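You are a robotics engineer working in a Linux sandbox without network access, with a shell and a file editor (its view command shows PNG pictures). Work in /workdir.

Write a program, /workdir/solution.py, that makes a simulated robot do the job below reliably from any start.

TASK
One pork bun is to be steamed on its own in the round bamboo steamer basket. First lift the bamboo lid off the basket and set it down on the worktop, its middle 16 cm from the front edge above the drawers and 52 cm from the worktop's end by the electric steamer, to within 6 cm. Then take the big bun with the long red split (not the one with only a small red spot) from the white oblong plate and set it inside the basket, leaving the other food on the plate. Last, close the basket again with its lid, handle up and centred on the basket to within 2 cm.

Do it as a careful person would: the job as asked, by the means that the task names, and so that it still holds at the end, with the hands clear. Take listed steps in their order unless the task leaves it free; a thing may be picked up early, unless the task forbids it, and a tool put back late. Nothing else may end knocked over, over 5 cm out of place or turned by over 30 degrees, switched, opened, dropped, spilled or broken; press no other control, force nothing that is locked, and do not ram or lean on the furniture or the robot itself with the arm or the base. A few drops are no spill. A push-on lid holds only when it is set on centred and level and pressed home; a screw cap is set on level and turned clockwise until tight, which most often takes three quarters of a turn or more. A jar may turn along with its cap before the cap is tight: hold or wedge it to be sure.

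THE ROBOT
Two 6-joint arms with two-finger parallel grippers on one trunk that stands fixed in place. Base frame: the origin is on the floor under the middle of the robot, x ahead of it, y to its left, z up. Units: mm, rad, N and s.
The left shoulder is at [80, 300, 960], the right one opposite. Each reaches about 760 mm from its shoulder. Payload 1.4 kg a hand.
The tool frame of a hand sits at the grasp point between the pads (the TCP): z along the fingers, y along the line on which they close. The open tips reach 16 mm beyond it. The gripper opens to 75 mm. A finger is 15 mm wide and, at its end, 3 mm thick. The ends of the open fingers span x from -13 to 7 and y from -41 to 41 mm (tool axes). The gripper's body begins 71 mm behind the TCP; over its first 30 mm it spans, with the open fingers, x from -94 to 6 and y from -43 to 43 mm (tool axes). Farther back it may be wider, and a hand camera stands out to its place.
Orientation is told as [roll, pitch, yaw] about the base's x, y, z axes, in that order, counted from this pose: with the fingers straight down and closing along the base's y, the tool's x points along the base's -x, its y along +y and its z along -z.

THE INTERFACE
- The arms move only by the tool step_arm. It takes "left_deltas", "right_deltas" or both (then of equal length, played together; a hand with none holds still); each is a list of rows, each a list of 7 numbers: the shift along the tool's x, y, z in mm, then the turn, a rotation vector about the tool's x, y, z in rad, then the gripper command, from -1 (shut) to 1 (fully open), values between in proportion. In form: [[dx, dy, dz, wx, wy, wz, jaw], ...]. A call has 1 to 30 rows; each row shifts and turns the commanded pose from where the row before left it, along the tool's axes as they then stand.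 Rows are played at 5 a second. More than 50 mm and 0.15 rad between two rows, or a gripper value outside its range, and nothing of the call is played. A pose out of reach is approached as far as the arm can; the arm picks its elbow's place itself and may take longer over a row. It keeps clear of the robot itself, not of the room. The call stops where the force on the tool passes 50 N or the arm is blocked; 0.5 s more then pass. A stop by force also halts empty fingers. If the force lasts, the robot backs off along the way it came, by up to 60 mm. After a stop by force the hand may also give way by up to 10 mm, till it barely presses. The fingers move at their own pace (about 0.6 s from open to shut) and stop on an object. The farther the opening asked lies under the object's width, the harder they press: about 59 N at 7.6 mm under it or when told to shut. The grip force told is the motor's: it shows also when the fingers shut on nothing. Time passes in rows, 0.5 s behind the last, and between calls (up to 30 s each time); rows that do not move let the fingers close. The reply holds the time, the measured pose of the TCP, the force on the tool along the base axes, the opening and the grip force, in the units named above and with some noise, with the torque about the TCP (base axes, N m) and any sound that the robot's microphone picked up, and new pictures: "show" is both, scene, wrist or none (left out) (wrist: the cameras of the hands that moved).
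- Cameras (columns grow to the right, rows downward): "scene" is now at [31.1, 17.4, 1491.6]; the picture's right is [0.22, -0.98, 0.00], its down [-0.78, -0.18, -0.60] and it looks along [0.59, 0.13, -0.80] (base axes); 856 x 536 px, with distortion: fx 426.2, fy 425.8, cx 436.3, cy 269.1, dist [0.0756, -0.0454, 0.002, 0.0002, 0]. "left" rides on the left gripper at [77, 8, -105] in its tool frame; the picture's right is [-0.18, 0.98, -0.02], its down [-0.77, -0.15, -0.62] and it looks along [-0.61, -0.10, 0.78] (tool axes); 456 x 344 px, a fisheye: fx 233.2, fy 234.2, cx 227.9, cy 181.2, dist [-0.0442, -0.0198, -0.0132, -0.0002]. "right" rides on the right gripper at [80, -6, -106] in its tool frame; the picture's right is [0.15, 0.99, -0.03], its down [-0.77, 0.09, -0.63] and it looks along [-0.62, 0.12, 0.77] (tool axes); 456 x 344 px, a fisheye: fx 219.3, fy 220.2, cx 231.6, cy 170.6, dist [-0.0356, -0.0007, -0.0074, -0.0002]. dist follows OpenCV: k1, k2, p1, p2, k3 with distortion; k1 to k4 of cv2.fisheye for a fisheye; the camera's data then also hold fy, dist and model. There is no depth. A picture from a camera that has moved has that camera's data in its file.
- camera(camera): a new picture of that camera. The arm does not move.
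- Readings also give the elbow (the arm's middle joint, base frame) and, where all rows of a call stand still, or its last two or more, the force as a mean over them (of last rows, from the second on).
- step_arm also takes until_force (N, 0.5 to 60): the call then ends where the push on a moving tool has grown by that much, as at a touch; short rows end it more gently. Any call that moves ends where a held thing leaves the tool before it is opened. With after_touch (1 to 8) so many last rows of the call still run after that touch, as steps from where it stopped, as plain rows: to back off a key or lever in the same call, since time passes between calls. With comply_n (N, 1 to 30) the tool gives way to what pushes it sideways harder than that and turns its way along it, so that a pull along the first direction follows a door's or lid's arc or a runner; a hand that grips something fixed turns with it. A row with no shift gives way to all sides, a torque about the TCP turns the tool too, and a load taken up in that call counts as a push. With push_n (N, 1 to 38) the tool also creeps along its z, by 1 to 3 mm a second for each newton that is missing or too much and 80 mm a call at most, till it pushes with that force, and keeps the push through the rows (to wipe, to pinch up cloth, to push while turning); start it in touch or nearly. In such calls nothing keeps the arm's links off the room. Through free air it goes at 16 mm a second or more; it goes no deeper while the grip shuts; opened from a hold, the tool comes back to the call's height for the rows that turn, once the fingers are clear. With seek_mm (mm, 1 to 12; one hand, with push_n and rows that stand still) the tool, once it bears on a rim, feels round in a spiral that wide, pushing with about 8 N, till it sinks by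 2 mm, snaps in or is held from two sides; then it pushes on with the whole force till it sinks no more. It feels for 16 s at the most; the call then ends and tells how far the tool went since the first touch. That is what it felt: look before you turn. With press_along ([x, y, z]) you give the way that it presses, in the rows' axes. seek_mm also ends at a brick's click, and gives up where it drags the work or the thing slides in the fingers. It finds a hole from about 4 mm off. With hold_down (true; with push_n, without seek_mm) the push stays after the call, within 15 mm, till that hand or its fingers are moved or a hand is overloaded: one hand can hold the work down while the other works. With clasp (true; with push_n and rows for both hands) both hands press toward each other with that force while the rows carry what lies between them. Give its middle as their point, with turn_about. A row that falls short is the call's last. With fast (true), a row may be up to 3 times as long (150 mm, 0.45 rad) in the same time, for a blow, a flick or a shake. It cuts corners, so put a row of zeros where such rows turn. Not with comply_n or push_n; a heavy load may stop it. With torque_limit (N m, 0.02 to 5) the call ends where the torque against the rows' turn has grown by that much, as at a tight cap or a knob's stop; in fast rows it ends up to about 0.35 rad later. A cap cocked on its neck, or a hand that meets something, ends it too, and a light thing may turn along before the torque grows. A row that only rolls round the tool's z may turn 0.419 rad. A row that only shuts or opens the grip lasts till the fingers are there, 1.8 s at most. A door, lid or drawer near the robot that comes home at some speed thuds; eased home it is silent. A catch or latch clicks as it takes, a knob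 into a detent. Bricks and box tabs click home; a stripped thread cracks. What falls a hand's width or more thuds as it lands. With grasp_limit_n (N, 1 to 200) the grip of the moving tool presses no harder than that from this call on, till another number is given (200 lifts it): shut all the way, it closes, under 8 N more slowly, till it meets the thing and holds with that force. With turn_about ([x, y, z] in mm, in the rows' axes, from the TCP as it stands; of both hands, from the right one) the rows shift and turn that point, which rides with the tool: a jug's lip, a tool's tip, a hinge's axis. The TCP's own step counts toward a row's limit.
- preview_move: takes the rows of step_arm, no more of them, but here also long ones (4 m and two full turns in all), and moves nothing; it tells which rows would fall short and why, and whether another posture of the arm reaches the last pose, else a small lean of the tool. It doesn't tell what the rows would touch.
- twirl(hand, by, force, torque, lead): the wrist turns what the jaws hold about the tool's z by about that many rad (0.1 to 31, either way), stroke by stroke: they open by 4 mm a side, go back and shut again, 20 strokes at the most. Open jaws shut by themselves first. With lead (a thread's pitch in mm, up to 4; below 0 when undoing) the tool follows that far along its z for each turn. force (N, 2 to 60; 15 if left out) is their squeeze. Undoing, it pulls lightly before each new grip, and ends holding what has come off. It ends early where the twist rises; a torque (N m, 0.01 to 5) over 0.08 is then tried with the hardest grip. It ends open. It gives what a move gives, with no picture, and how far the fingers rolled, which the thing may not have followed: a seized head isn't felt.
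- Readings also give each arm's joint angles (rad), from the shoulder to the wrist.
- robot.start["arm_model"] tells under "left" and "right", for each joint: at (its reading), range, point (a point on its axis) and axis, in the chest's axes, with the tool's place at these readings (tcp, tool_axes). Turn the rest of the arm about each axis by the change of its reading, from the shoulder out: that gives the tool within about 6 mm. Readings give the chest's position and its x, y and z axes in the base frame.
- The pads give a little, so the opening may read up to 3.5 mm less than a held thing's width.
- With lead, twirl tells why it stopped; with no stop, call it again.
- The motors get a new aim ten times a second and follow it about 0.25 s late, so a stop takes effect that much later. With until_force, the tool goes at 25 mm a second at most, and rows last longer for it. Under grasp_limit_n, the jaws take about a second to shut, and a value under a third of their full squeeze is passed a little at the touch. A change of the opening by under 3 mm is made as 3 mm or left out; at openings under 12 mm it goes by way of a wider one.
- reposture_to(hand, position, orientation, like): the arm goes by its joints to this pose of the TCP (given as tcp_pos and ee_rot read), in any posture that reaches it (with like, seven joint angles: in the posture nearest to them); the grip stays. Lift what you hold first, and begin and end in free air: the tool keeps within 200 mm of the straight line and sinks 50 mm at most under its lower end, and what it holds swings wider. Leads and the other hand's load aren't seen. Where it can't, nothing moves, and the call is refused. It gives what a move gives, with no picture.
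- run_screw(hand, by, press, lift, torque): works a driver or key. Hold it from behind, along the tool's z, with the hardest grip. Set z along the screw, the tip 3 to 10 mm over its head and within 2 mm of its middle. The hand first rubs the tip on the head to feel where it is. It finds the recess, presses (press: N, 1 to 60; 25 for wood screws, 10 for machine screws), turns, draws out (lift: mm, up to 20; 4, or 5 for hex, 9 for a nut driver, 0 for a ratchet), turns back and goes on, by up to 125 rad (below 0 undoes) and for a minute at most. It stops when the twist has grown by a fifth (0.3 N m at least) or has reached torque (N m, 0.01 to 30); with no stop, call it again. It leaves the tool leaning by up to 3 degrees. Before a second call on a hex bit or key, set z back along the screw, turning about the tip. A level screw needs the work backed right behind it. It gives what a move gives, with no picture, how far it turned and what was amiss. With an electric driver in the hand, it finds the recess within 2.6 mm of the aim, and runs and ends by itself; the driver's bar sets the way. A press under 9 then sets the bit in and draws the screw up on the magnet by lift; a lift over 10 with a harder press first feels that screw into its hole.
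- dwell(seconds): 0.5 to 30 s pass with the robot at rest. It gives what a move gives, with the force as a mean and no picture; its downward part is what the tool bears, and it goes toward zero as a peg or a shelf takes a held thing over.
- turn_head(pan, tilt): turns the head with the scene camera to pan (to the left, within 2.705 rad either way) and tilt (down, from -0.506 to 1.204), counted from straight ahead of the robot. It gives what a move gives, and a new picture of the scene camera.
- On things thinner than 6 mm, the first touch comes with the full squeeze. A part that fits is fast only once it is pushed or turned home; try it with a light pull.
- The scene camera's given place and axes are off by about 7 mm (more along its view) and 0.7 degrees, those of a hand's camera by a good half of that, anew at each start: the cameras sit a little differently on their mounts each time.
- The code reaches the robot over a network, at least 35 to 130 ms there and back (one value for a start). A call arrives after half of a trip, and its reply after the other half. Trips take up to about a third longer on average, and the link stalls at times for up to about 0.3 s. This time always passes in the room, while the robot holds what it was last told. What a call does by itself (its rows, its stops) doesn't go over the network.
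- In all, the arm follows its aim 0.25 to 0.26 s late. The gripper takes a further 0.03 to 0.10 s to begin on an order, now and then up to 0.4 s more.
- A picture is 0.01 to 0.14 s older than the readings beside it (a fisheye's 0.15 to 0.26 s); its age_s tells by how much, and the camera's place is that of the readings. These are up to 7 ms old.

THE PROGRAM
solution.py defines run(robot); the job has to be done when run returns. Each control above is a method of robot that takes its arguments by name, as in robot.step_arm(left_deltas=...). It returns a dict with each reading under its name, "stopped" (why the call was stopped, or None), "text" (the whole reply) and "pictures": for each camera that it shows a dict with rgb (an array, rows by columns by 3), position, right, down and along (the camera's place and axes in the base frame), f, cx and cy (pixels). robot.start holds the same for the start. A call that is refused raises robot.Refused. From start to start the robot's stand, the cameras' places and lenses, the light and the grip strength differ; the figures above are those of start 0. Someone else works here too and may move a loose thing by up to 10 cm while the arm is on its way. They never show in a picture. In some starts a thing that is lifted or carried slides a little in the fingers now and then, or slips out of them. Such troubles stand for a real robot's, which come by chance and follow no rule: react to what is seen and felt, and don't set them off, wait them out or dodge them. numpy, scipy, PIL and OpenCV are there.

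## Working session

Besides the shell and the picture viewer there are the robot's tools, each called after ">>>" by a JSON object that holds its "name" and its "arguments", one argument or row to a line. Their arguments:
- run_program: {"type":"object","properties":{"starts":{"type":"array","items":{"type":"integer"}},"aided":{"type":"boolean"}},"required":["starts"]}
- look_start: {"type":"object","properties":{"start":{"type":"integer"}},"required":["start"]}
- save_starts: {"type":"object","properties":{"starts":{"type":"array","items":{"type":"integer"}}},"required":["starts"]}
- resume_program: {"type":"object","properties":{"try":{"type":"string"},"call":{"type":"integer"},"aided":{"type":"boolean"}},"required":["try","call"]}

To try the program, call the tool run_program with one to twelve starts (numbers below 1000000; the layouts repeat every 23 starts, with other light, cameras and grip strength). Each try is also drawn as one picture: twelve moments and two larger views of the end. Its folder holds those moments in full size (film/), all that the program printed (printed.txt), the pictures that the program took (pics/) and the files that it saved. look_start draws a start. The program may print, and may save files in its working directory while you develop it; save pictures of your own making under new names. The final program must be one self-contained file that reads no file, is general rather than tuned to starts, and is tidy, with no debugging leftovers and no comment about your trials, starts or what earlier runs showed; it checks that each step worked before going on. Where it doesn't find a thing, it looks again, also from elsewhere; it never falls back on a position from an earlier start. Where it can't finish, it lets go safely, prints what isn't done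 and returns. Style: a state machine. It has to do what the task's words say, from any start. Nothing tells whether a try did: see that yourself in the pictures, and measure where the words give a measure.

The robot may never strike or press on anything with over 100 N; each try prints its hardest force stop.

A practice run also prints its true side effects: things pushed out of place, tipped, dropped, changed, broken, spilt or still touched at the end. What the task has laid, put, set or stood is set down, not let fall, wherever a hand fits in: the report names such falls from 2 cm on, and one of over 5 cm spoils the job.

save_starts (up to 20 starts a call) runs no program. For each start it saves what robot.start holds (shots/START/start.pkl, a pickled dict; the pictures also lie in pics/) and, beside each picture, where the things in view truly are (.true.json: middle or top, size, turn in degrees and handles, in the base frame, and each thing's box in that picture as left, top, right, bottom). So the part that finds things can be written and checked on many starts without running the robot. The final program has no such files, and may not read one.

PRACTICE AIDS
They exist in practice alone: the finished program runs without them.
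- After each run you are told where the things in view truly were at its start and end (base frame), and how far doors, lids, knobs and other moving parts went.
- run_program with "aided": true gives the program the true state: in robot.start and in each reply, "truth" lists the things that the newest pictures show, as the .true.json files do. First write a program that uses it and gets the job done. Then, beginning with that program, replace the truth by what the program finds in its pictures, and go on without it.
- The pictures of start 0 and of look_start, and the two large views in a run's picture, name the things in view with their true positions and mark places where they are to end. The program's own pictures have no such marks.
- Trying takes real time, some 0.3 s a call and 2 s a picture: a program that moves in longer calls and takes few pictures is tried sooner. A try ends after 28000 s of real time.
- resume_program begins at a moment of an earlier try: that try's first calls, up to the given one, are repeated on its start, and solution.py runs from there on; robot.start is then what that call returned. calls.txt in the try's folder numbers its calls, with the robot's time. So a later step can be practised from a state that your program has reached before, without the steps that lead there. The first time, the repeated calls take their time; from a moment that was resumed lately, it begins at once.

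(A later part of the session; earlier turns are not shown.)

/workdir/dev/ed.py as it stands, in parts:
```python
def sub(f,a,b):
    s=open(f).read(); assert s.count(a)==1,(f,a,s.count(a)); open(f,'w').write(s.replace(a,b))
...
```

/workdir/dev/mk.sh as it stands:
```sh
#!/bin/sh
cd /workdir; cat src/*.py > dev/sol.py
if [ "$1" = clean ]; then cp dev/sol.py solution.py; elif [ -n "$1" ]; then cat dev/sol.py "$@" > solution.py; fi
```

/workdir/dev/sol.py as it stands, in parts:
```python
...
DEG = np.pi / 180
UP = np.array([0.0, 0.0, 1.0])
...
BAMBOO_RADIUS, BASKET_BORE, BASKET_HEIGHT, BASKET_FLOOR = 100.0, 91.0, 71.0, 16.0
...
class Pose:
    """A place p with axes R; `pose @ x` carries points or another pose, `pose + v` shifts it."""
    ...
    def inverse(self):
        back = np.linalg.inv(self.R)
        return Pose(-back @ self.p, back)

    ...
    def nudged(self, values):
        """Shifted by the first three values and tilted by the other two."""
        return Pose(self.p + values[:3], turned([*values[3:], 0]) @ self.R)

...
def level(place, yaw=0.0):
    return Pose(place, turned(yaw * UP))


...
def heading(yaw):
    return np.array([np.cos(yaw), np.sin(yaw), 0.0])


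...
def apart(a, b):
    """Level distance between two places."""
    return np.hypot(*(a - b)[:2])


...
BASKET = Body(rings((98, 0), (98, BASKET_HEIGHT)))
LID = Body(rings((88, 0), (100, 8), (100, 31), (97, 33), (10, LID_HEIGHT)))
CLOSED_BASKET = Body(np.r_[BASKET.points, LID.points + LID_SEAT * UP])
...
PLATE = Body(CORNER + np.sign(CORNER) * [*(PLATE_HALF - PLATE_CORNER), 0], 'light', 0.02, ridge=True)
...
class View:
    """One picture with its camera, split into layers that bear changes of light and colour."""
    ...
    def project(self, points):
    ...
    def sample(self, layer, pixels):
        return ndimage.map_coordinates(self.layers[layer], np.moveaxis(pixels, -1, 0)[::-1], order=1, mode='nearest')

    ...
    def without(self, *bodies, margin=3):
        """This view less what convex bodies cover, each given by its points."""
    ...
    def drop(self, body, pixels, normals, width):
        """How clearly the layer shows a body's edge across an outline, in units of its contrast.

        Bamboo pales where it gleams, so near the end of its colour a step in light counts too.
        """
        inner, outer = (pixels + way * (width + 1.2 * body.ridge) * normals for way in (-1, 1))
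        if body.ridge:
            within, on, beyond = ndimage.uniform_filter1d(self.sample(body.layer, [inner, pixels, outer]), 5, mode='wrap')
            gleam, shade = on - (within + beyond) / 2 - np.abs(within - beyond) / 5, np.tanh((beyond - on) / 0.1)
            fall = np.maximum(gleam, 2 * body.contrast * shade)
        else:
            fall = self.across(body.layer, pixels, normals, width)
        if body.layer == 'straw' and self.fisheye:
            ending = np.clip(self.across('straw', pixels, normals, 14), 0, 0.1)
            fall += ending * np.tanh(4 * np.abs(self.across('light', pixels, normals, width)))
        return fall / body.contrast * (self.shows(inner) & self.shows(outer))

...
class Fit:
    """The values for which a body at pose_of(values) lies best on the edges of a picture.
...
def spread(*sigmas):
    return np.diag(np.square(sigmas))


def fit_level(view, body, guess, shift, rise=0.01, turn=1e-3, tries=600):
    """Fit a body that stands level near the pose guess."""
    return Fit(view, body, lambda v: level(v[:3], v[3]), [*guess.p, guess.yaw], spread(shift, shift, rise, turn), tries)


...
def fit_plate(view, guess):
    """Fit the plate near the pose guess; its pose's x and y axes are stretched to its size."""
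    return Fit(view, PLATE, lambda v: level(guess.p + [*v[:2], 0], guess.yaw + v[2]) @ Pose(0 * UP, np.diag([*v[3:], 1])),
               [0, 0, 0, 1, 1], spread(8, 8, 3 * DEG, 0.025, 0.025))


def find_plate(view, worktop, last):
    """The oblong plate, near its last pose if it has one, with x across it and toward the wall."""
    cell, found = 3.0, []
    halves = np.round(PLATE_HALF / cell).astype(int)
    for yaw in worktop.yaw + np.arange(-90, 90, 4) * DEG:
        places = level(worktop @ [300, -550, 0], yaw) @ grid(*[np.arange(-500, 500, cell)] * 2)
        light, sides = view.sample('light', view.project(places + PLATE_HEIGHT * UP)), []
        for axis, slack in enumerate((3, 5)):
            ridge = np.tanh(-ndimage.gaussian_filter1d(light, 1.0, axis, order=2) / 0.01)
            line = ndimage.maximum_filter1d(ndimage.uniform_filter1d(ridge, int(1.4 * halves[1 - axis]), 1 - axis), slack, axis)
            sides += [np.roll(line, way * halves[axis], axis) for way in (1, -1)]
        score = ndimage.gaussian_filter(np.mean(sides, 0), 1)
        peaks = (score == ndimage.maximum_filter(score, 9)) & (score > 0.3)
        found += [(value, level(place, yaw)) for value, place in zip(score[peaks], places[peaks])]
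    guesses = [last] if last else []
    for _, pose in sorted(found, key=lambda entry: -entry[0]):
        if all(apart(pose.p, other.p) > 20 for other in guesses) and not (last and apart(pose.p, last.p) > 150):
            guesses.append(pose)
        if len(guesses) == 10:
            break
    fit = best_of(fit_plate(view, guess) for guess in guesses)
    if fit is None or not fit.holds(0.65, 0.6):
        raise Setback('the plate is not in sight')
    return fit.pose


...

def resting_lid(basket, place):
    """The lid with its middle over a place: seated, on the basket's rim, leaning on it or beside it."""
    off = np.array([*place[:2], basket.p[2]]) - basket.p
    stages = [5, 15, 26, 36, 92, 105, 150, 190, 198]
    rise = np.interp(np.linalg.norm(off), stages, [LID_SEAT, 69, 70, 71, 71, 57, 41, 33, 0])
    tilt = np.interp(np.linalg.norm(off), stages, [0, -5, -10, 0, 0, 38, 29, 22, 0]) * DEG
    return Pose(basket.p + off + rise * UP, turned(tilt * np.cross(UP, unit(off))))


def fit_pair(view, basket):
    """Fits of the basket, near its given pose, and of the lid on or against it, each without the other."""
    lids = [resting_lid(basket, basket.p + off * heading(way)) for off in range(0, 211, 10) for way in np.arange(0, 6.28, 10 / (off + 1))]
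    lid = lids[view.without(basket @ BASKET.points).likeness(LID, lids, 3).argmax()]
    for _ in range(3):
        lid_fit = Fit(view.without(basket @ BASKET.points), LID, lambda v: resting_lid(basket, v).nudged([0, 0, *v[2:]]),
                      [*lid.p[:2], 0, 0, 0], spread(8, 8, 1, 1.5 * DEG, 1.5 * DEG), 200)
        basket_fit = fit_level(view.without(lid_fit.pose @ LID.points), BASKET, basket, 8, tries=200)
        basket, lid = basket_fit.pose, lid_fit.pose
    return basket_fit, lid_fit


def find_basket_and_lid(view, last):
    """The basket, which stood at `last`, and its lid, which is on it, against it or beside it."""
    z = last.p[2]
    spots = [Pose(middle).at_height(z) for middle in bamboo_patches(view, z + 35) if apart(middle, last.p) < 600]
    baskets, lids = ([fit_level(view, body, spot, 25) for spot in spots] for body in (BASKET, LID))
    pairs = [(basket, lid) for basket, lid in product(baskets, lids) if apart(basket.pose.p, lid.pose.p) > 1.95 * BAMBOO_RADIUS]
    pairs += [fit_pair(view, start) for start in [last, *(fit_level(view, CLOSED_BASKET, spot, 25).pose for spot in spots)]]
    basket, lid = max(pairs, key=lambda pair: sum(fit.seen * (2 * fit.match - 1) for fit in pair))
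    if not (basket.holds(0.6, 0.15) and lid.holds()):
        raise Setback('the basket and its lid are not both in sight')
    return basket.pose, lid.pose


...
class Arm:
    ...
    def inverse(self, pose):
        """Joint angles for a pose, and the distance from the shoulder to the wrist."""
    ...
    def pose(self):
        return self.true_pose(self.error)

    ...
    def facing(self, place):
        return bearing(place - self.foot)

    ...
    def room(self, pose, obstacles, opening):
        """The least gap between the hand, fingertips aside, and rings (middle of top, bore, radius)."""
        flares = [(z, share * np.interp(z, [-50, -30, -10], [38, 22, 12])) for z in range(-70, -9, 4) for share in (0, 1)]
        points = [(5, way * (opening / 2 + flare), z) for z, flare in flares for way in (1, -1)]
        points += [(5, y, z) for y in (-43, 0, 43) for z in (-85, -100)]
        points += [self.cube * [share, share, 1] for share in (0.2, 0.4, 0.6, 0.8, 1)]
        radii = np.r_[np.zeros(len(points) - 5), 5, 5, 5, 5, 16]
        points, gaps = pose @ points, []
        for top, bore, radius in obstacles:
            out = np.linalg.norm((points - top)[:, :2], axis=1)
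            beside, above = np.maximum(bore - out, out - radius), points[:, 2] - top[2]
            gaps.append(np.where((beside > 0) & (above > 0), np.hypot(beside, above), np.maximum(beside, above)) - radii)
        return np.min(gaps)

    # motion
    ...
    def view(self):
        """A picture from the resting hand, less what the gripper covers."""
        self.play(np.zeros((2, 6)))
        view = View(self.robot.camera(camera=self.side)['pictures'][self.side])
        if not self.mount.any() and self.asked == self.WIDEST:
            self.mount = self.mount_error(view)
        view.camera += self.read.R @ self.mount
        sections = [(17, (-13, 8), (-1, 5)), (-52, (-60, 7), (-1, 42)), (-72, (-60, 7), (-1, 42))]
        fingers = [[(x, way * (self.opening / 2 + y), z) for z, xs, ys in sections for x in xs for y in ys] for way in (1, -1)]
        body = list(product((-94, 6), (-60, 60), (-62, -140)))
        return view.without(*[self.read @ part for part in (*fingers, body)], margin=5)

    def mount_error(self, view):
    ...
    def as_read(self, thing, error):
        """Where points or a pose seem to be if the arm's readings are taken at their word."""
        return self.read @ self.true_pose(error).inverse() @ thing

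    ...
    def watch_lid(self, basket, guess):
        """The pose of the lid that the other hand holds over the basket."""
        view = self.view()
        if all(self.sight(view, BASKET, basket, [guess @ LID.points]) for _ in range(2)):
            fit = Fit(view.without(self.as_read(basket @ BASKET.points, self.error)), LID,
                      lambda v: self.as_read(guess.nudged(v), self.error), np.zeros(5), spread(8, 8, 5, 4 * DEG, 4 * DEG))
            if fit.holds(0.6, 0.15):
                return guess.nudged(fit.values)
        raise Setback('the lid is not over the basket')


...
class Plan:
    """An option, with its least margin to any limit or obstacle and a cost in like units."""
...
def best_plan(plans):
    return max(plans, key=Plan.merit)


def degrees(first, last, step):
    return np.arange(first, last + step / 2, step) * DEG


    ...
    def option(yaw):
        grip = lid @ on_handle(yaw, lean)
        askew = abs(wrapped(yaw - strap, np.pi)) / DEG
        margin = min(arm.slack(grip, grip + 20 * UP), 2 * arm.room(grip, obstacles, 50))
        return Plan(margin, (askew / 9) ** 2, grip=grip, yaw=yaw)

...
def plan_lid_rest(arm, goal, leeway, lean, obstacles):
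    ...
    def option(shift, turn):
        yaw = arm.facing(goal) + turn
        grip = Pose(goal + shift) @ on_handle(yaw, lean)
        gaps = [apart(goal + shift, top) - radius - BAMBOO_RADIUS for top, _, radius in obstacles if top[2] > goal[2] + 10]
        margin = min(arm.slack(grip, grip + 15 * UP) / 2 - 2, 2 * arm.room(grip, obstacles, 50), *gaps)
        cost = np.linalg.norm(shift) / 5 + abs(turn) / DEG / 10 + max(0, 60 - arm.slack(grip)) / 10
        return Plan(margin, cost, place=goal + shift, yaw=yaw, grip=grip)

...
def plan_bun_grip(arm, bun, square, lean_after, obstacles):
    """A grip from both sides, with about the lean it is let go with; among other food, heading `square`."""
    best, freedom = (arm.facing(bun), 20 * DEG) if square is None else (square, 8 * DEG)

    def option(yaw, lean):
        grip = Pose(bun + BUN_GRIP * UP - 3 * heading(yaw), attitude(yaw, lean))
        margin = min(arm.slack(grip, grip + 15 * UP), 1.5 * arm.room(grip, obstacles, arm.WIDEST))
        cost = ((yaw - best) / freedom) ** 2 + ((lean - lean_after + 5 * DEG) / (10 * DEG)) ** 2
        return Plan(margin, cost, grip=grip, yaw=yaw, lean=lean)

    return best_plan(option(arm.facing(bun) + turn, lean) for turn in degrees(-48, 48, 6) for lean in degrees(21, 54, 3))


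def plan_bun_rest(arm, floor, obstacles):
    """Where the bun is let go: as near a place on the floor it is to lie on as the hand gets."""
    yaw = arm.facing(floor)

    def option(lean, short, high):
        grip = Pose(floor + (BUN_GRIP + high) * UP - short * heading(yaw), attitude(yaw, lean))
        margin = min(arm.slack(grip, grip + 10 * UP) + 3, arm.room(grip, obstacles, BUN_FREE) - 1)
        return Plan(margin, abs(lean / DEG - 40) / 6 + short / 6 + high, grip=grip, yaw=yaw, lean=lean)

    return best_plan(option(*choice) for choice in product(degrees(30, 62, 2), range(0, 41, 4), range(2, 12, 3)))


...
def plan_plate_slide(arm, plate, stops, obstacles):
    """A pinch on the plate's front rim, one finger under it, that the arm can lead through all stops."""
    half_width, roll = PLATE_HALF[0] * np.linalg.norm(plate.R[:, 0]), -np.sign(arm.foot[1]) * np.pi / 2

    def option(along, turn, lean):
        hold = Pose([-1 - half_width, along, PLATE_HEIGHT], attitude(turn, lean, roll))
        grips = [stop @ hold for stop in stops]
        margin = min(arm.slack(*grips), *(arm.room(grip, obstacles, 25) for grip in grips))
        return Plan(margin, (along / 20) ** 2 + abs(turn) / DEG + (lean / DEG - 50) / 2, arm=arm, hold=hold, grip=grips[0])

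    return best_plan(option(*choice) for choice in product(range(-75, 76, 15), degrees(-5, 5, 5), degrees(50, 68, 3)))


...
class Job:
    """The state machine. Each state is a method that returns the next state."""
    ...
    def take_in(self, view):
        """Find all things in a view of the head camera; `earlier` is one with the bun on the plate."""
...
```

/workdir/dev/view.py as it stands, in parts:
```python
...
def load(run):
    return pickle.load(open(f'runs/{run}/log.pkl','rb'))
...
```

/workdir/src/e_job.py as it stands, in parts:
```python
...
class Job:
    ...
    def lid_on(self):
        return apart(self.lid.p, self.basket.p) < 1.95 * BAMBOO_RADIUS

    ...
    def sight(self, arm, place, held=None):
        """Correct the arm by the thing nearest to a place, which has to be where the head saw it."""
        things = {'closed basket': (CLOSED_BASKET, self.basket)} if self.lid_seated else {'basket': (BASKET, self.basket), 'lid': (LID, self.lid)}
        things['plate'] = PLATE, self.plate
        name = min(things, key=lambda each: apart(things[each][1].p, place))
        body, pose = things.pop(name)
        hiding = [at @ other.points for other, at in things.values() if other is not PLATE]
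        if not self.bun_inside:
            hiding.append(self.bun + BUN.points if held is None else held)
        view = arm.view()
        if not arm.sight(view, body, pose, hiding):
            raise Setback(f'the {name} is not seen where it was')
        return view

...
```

```bash
cd /workdir && cp -r src tmp/src_before_tidy && cat dev/ed.py && cd dev && python3 - <<'E'
from ed import *
sub(B,"""            within, on, beyond = ndimage.uniform_filter1d(self.sample(body.layer, [inner, pixels, outer]), 5, mode='wrap')
""","""            samples = self.sample(body.layer, [inner, pixels, outer])
            within, on, beyond = ndimage.uniform_filter1d(samples, 5, mode='wrap')
""")
sub(B,"""    return Fit(view, PLATE, lambda v: level(guess.p + [*v[:2], 0], guess.yaw + v[2]) @ Pose(0 * UP, np.diag([*v[3:], 1])),
               [0, 0, 0, 1, 1], spread(8, 8, 3 * DEG, 0.025, 0.025))
""","""    def pose_of(values):
        x, y, turn, *stretch = values
        return level(guess.p + [x, y, 0], guess.yaw + turn) @ Pose(0 * UP, np.diag([*stretch, 1]))

    return Fit(view, PLATE, pose_of, [0, 0, 0, 1, 1], spread(8, 8, 3 * DEG, 0.025, 0.025))
""")
sub(B,"""            line = ndimage.maximum_filter1d(ndimage.uniform_filter1d(ridge, int(1.4 * halves[1 - axis]), 1 - axis), slack, axis)
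""","""            line = ndimage.uniform_filter1d(ridge, int(1.4 * halves[1 - axis]), 1 - axis)
            line = ndimage.maximum_filter1d(line, slack, axis)
""")
sub(B,"""    lids = [resting_lid(basket, basket.p + off * heading(way)) for off in range(0, 211, 10) for way in np.arange(0, 6.28, 10 / (off + 1))]
""","""    def lid_pose(values):
        return resting_lid(basket, values).nudged([0, 0, *values[2:]])

    lids = [resting_lid(basket, basket.p + off * heading(way))
            for off in range(0, 211, 10) for way in np.arange(0, 2 * np.pi, 10 / (off + 1))]
""")
sub(B,"""        lid_fit = Fit(view.without(basket @ BASKET.points), LID, lambda v: resting_lid(basket, v).nudged([0, 0, *v[2:]]),
""","""        lid_fit = Fit(view.without(basket @ BASKET.points), LID, lid_pose,
""")
sub(B,"""    baskets, lids = ([fit_level(view, body, spot, 25) for spot in spots] for body in (BASKET, LID))
    pairs = [(basket, lid) for basket, lid in product(baskets, lids) if apart(basket.pose.p, lid.pose.p) > 1.95 * BAMBOO_RADIUS]
    pairs += [fit_pair(view, start) for start in [last, *(fit_level(view, CLOSED_BASKET, spot, 25).pose for spot in spots)]]
""","""    baskets, lids, closed = ([fit_level(view, body, spot, 25) for spot in spots]
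                             for body in (BASKET, LID, CLOSED_BASKET))
    pairs = [(basket, lid) for basket, lid in product(baskets, lids) if not overlapping(basket.pose, lid.pose)]
    pairs += [fit_pair(view, start) for start in [last, *(fit.pose for fit in closed)]]
""")
sub(B,"""def resting_lid(basket, place):
""","""def overlapping(basket, lid):
    return apart(basket.p, lid.p) < 1.95 * BAMBOO_RADIUS


def resting_lid(basket, place):
""")
sub(J,"return apart(self.lid.p, self.basket.p) < 1.95 * BAMBOO_RADIUS","return overlapping(self.basket, self.lid)")
sub(C,"""        flares = [(z, share * np.interp(z, [-50, -30, -10], [38, 22, 12])) for z in range(-70, -9, 4) for share in (0, 1)]
        points = [(5, way * (opening / 2 + flare), z) for z, flare in flares for way in (1, -1)]
""","""        points = [(5, way * (opening / 2 + outer * np.interp(z, [-50, -30, -10], [38, 22, 12])), z)
                  for z, outer, way in product(range(-70, -9, 4), (0, 1), (1, -1))]
""")
sub(C,"""            gaps.append(np.where((beside > 0) & (above > 0), np.hypot(beside, above), np.maximum(beside, above)) - radii)
        return np.min(gaps)
""","""            gaps.append(np.where((beside > 0) & (above > 0), np.hypot(beside, above), np.maximum(beside, above)))
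        return np.min(gaps - radii)
""")
sub(C,"""        fingers = [[(x, way * (self.opening / 2 + y), z) for z, xs, ys in sections for x in xs for y in ys] for way in (1, -1)]
        body = list(product((-94, 6), (-60, 60), (-62, -140)))
        return view.without(*[self.read @ part for part in (*fingers, body)], margin=5)
""","""        finger = np.array([(x, self.opening / 2 + y, z) for z, xs, ys in sections for x in xs for y in ys])
        body = list(product((-94, 6), (-60, 60), (-62, -140)))
        return view.without(*[self.read @ part for part in (finger, finger * [1, -1, 1], body)], margin=5)
""")
sub(C,"""        view = self.view()
        if all(self.sight(view, BASKET, basket, [guess @ LID.points]) for _ in range(2)):
            fit = Fit(view.without(self.as_read(basket @ BASKET.points, self.error)), LID,
                      lambda v: self.as_read(guess.nudged(v), self.error), np.zeros(5), spread(8, 8, 5, 4 * DEG, 4 * DEG))
""","""        view, doubt = self.view(), spread(8, 8, 5, 4 * DEG, 4 * DEG)
        if all(self.sight(view, BASKET, basket, [guess @ LID.points]) for _ in range(2)):
            view = view.without(self.as_read(basket @ BASKET.points, self.error))
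            fit = Fit(view, LID, lambda v: self.as_read(guess.nudged(v), self.error), np.zeros(5), doubt)
""")
sub(D,"""        gaps = [apart(goal + shift, top) - radius - BAMBOO_RADIUS for top, _, radius in obstacles if top[2] > goal[2] + 10]
""","""        gaps = [apart(goal + shift, top) - radius - BAMBOO_RADIUS
                for top, _, radius in obstacles if top[2] > goal[2] + 10]
""")
sub(D,"""    return best_plan(option(arm.facing(bun) + turn, lean) for turn in degrees(-48, 48, 6) for lean in degrees(21, 54, 3))
""","""    choices = product(arm.facing(bun) + degrees(-48, 48, 6), degrees(21, 54, 3))
    return best_plan(option(*choice) for choice in choices)
""")
sub(D,"""    return best_plan(option(*choice) for choice in product(degrees(30, 62, 2), range(0, 41, 4), range(2, 12, 3)))
""","""    choices = product(degrees(30, 62, 2), range(0, 41, 4), range(2, 12, 3))
    return best_plan(option(*choice) for choice in choices)
""")
sub(D,"""    return best_plan(option(*choice) for choice in product(range(-75, 76, 15), degrees(-5, 5, 5), degrees(50, 68, 3)))
""","""    choices = product(range(-75, 76, 15), degrees(-5, 5, 5), degrees(50, 68, 3))
    return best_plan(option(*choice) for choice in choices)
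""")
sub(D,"""        return Plan(margin, (along / 20) ** 2 + abs(turn) / DEG + (lean / DEG - 50) / 2, arm=arm, hold=hold, grip=grips[0])
""","""        cost = (along / 20) ** 2 + abs(turn) / DEG + (lean / DEG - 50) / 2
        return Plan(margin, cost, arm=arm, grip=grips[0])
""")
sub(J,"""        things = {'closed basket': (CLOSED_BASKET, self.basket)} if self.lid_seated else {'basket': (BASKET, self.basket), 'lid': (LID, self.lid)}
        things['plate'] = PLATE, self.plate
""","""        things = {'basket': (CLOSED_BASKET, self.basket), 'plate': (PLATE, self.plate)}
        if not self.lid_seated:
            things.update(basket=(BASKET, self.basket), lid=(LID, self.lid))
""")
E
cd /workdir; grep -n "plan.hold\|\.hold\b" src/e_job.py | head -20; awk 'length>120{print FILENAME":"FNR": "length}' src/*.py; awk 'length>110' src/*.py | wc -l
```

```text
def sub(f,a,b):
    s=open(f).read(); assert s.count(a)==1,(f,a,s.count(a)); open(f,'w').write(s.replace(a,b))
def between(f,a,b,new):
    s=open(f).read(); i=s.index(a); j=s.index(b,i+1) if b else len(s); open(f,'w').write(s[:i]+new+s[j:])
A,B,C,D,J=['/workdir/src/'+x for x in ('a_base.py','b_vision.py','c_arm.py','d_plan.py','e_job.py')]
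16:        self.plan = self.hold = self.way_back = None
81:        self.hold = here.inverse() @ arm.pose
88:            arm.move(stop @ self.hold, step=10)
112:        self.hold = (self.lid @ level([0, 0, 0], self.plan.take.yaw)).inverse() @ arm.pose
140:                lid = watcher.watch_lid(self.basket, arm.pose @ self.hold.inverse())
141:                self.hold = lid.inverse() @ arm.pose
237:        poses = [Pose(place, upright @ turned([0, -tilt, 0])) @ self.hold for tilt in degrees(0, 8, 1)]
25
```

```bash
cd /workdir && dev/mk.sh clean && python3 -c "import solution" && grep -n "open(\|pickle\|imwrite\|truth" solution.py; wc -l solution.py
```

```text
1263 solution.py
```

>>> {"name": "run_program", "arguments": {
  "starts": [200]
}}

```text
start 200: the program ran to its end; ended at 399 s after 233 calls; force stops 0; side effects: none; picture: runs/039_start200/film.png
truly, at the start (base frame, mm): bamboo basket lid middle [452.0, 126.0, 995.0], turned -91.0 degrees; front worktop strip top [423.0, -453.0, 906.0], turned -91.0 degrees; split pork bun middle [629.0, -18.0, 929.0]; bamboo steamer middle [452.0, 126.0, 942.0], turned -91.0 degrees; steamer timer knob middle [633.0, 249.0, 979.0], turned to 0.0 degrees (shut 0.0, open 270.0); keep-warm button middle [640.0, 196.0, 961.0], slid to -0.0 (shut 0.0, open 2.0); start button middle [639.0, 161.0, 961.0], slid to -0.0 (shut 0.0, open 2.0); top middle unit pan drawer middle [532.0, -455.0, 775.0], slid to 0.0 (shut 0.0, open 475.0); top left unit drawer middle [539.0, 95.0, 776.0], slid to 0.0 (shut 0.0, open 475.0)
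truly, at the end (base frame, mm): bamboo basket lid middle [452.0, 129.0, 995.0], turned 48.0 degrees; front worktop strip top [423.0, -453.0, 906.0], turned -91.0 degrees; split pork bun middle [448.0, 127.0, 938.0]; bamboo steamer middle [451.0, 127.0, 942.0], turned -90.0 degrees; top middle unit pan drawer middle [532.0, -455.0, 775.0], slid to 0.0 (shut 0.0, open 475.0); dutch oven lid middle [706.0, -389.0, 1064.0], turned -53.0 degrees
truly, parts that move: steamer timer knob turns from 0 (shut) to 270 (open) degrees: 0 at the start, 0 to 0 on the way, 0 at the end; keep-warm button slides from 0 (shut) to 2 (open) mm: -0 at the start, -0 to -0 on the way, -0 at the end; start button slides from 0 (shut) to 2 (open) mm: -0 at the start, -0 to -0 on the way, -0 at the end; top middle unit pan drawer slides from 0 (shut) to 475 (open) mm: 0 at the start, 0 to 0 on the way, 0 at the end; top left unit drawer slides from 0 (shut) to 475 (open) mm: 0 at the start, 0 to 0 on the way, 0 at the end; left browning dial turns from 0 (shut) to 240 (open) degrees: 48 at the start, 48 to 48 on the way, 48 at the end; left stop button slides from 0 (shut) to 2 (open) mm: -0 at the start, -0 to -0 on the way, -0 at the end; right stop button slides from 0 (shut) to 2 (open) mm: -0 at the start, -0 to -0 on the way, -0 at the end
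seat_lid: stopped in row 5 (left hand): the held thing left the tool; the commanded pose is now the measured one
Done: the split bun is in the basket and the lid is on.
```

View /workdir/runs/039_start200/film.png

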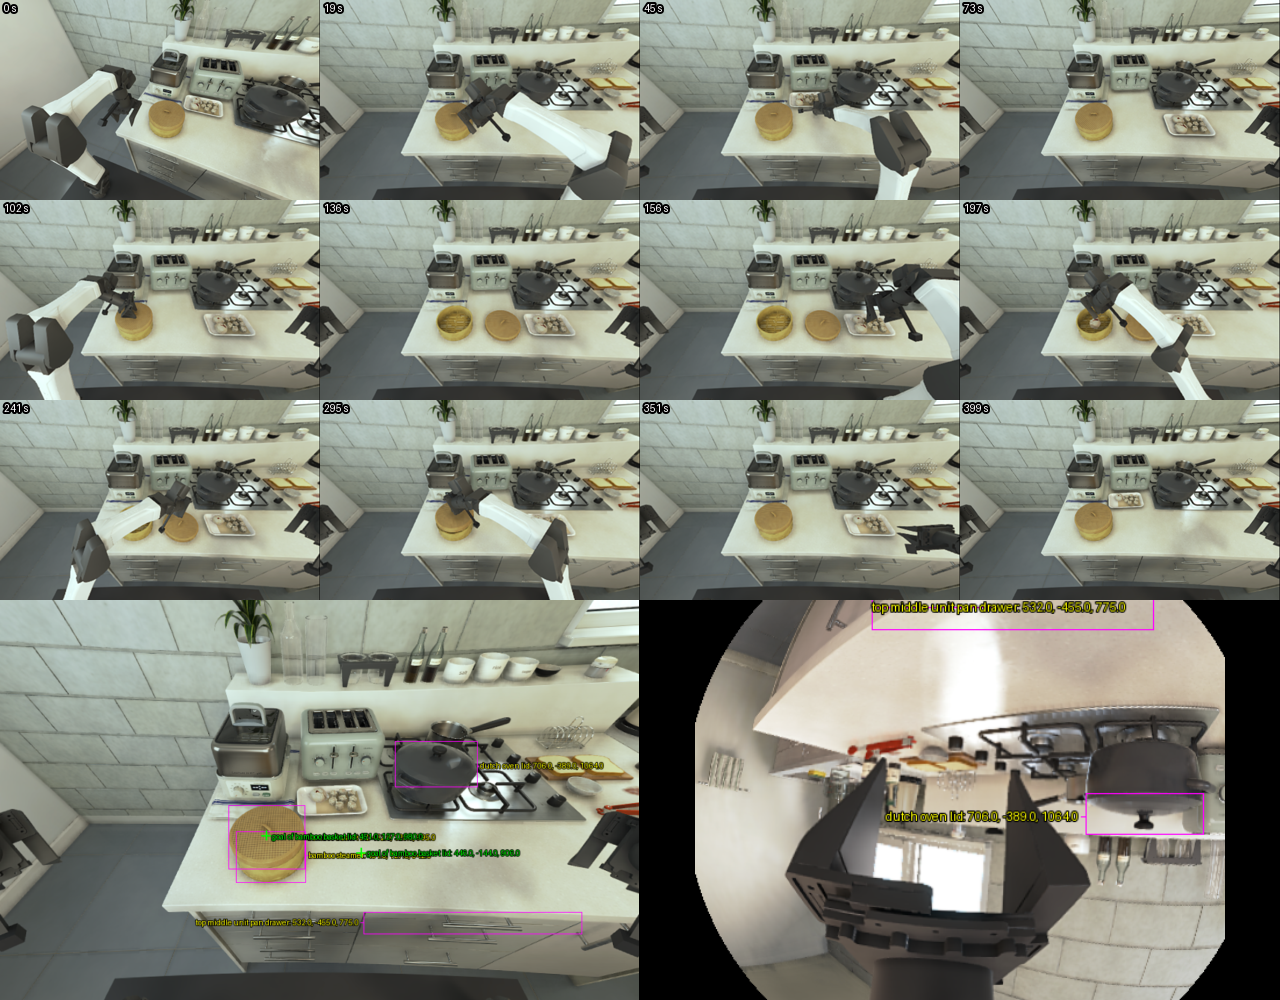

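```bash
cd /workdir/runs/039_start200 && ls; ls pics | grep png | tr '\n' ' '; echo; grep -n "left the tool" -B8 -A4 calls.txt | cut -c1-220; head -3 calls.txt | cut -c1-300
```

```text
calls.txt
film
film.png
pics
printed.txt
solution.py
000_left.png 000_right.png 000_scene.png 006_scene.png 007_scene.png 011_right.png 017_right.png 020_right.png 050_scene.png 054_left.png 059_left.png 062_left.png 099_scene.png 103_right.png 106_right.png 110_right.png 115_right.png 126_right.png 143_scene.png 146_left.png 151_left.png 154_left.png 175_scene.png 178_right.png 183_right.png 186_right.png 207_left.png 210_left.png 228_scene.png 231_right.png 237_right.png 240_right.png 267_scene.png 
1 3.5 s step_arm
2 4.3 s reposture_to
3 7.3 s step_arm
```

```bash
cd /workdir && cat runs/039_start200/pics/007_scene.json | head -c 600; echo; cat > dev/check.py <<'E'
"""measure unaided runs from their head pictures and draw a contact sheet: lid laid | bun in | end"""
import sys, glob, json, re, os, types
sys.path.insert(0, '/workdir/dev')
import numpy as np, cv2, sol as S
np.set_printoptions(precision=0, suppress=True)
def pic(f):
    d = json.load(open(f[:-4] + '.json')); d['rgb'] = cv2.imread(f)[:, :, ::-1]; return d
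def crop(f, view, j, tag):
    px = view.project(j.worktop @ np.array([(x, y, z) for x in (20, 470) for y in (-40, -920) for z in (0, 60)]))
    (x0, y0), (x1, y1) = np.maximum(px.min(0), 0).astype(int), px.max(0).astype(int)
    im = cv2.resize(cv2.imread(f)[y0:y1, x0:x1], (440, 200), interpolation=cv2.INTER_CUBIC)
    for c, w in (((0, 0, 0), 3), ((0, 255, 0), 1)): cv2.putText(im, tag, (4, 14), 0, 0.45, c, w)
    return im
rows = []
for run in sorted(r for p in sys.argv[1:] for r in glob.glob(f'/workdir/runs/{p}*')):
    j = S.Job.__new__(S.Job); j.arms = [types.SimpleNamespace(foot=np.array([0, 0, 960.]))]
    j.worktop = j.basket = j.lid = j.plate = j.bun = j.earlier = None; j.bun_inside = False
    calls = dict((int(l.split()[0]), l.split()[3]) for l in open(run + '/calls.txt') if l[0].isdigit())
    first = laid = inside = last = None; name = run.split('start')[-1]; notes = []
    files = sorted(glob.glob(run + '/pics/*_scene.png'))[2:]
    for f in files:
        v = S.View(pic(f))
        try: j.take_in(v)
        except S.Setback as e: notes.append(f'{os.path.basename(f)[:3]} {e}'); continue
        W = j.worktop.inverse()
        if first is None: first = W @ j.basket.p, j.plate
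        if laid is None and not j.lid_on:
            at = W @ j.lid.p - first[0] + [165, -250, 0]
            laid = crop(f, v, j, f'{name} lid laid'); notes.append(f'lid laid {at[0]:.0f}/{-at[1]:.0f}')
        if inside is None and j.bun_inside: inside = crop(f, v, j, 'bun in')
        last = crop(f, v, j, 'end')
    if first: notes.append(f'plate off {S.apart(j.plate.p, first[1].p):.0f} mm {(j.plate.yaw - first[1].yaw) / S.DEG:.0f} deg')
    print(name, '; '.join(notes))
    rows.append(np.hstack([x if x is not None else np.zeros((200, 440, 3), np.uint8) for x in (laid, inside, last)]))
for k in range(0, len(rows), 6): cv2.imwrite(f'/workdir/tmp/sheet{k // 6}.png', np.vstack(rows[k:k + 6]))
E
OMP_NUM_THREADS=1 python3 dev/check.py 039
```

```text
{"position": [40.4, 0.1, 1502.1], "right": [0.0002, -1.0, 0.0], "down": [-0.7167, -0.0002, -0.6974], "along": [0.6974, 0.0002, -0.7167], "f": 320.5, "cx": 418.0, "cy": 281.0, "fy": 320.3, "dist": [0.0831, -0.0102, -0.0004, 0.0002, 0], "model": "radial", "age_s": 0.046}
200 050 the plate is not in sight; 099 the plate is not in sight; 143 the plate is not in sight; 175 the plate is not in sight; 228 the plate is not in sight; plate off 10 mm 1 deg
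```

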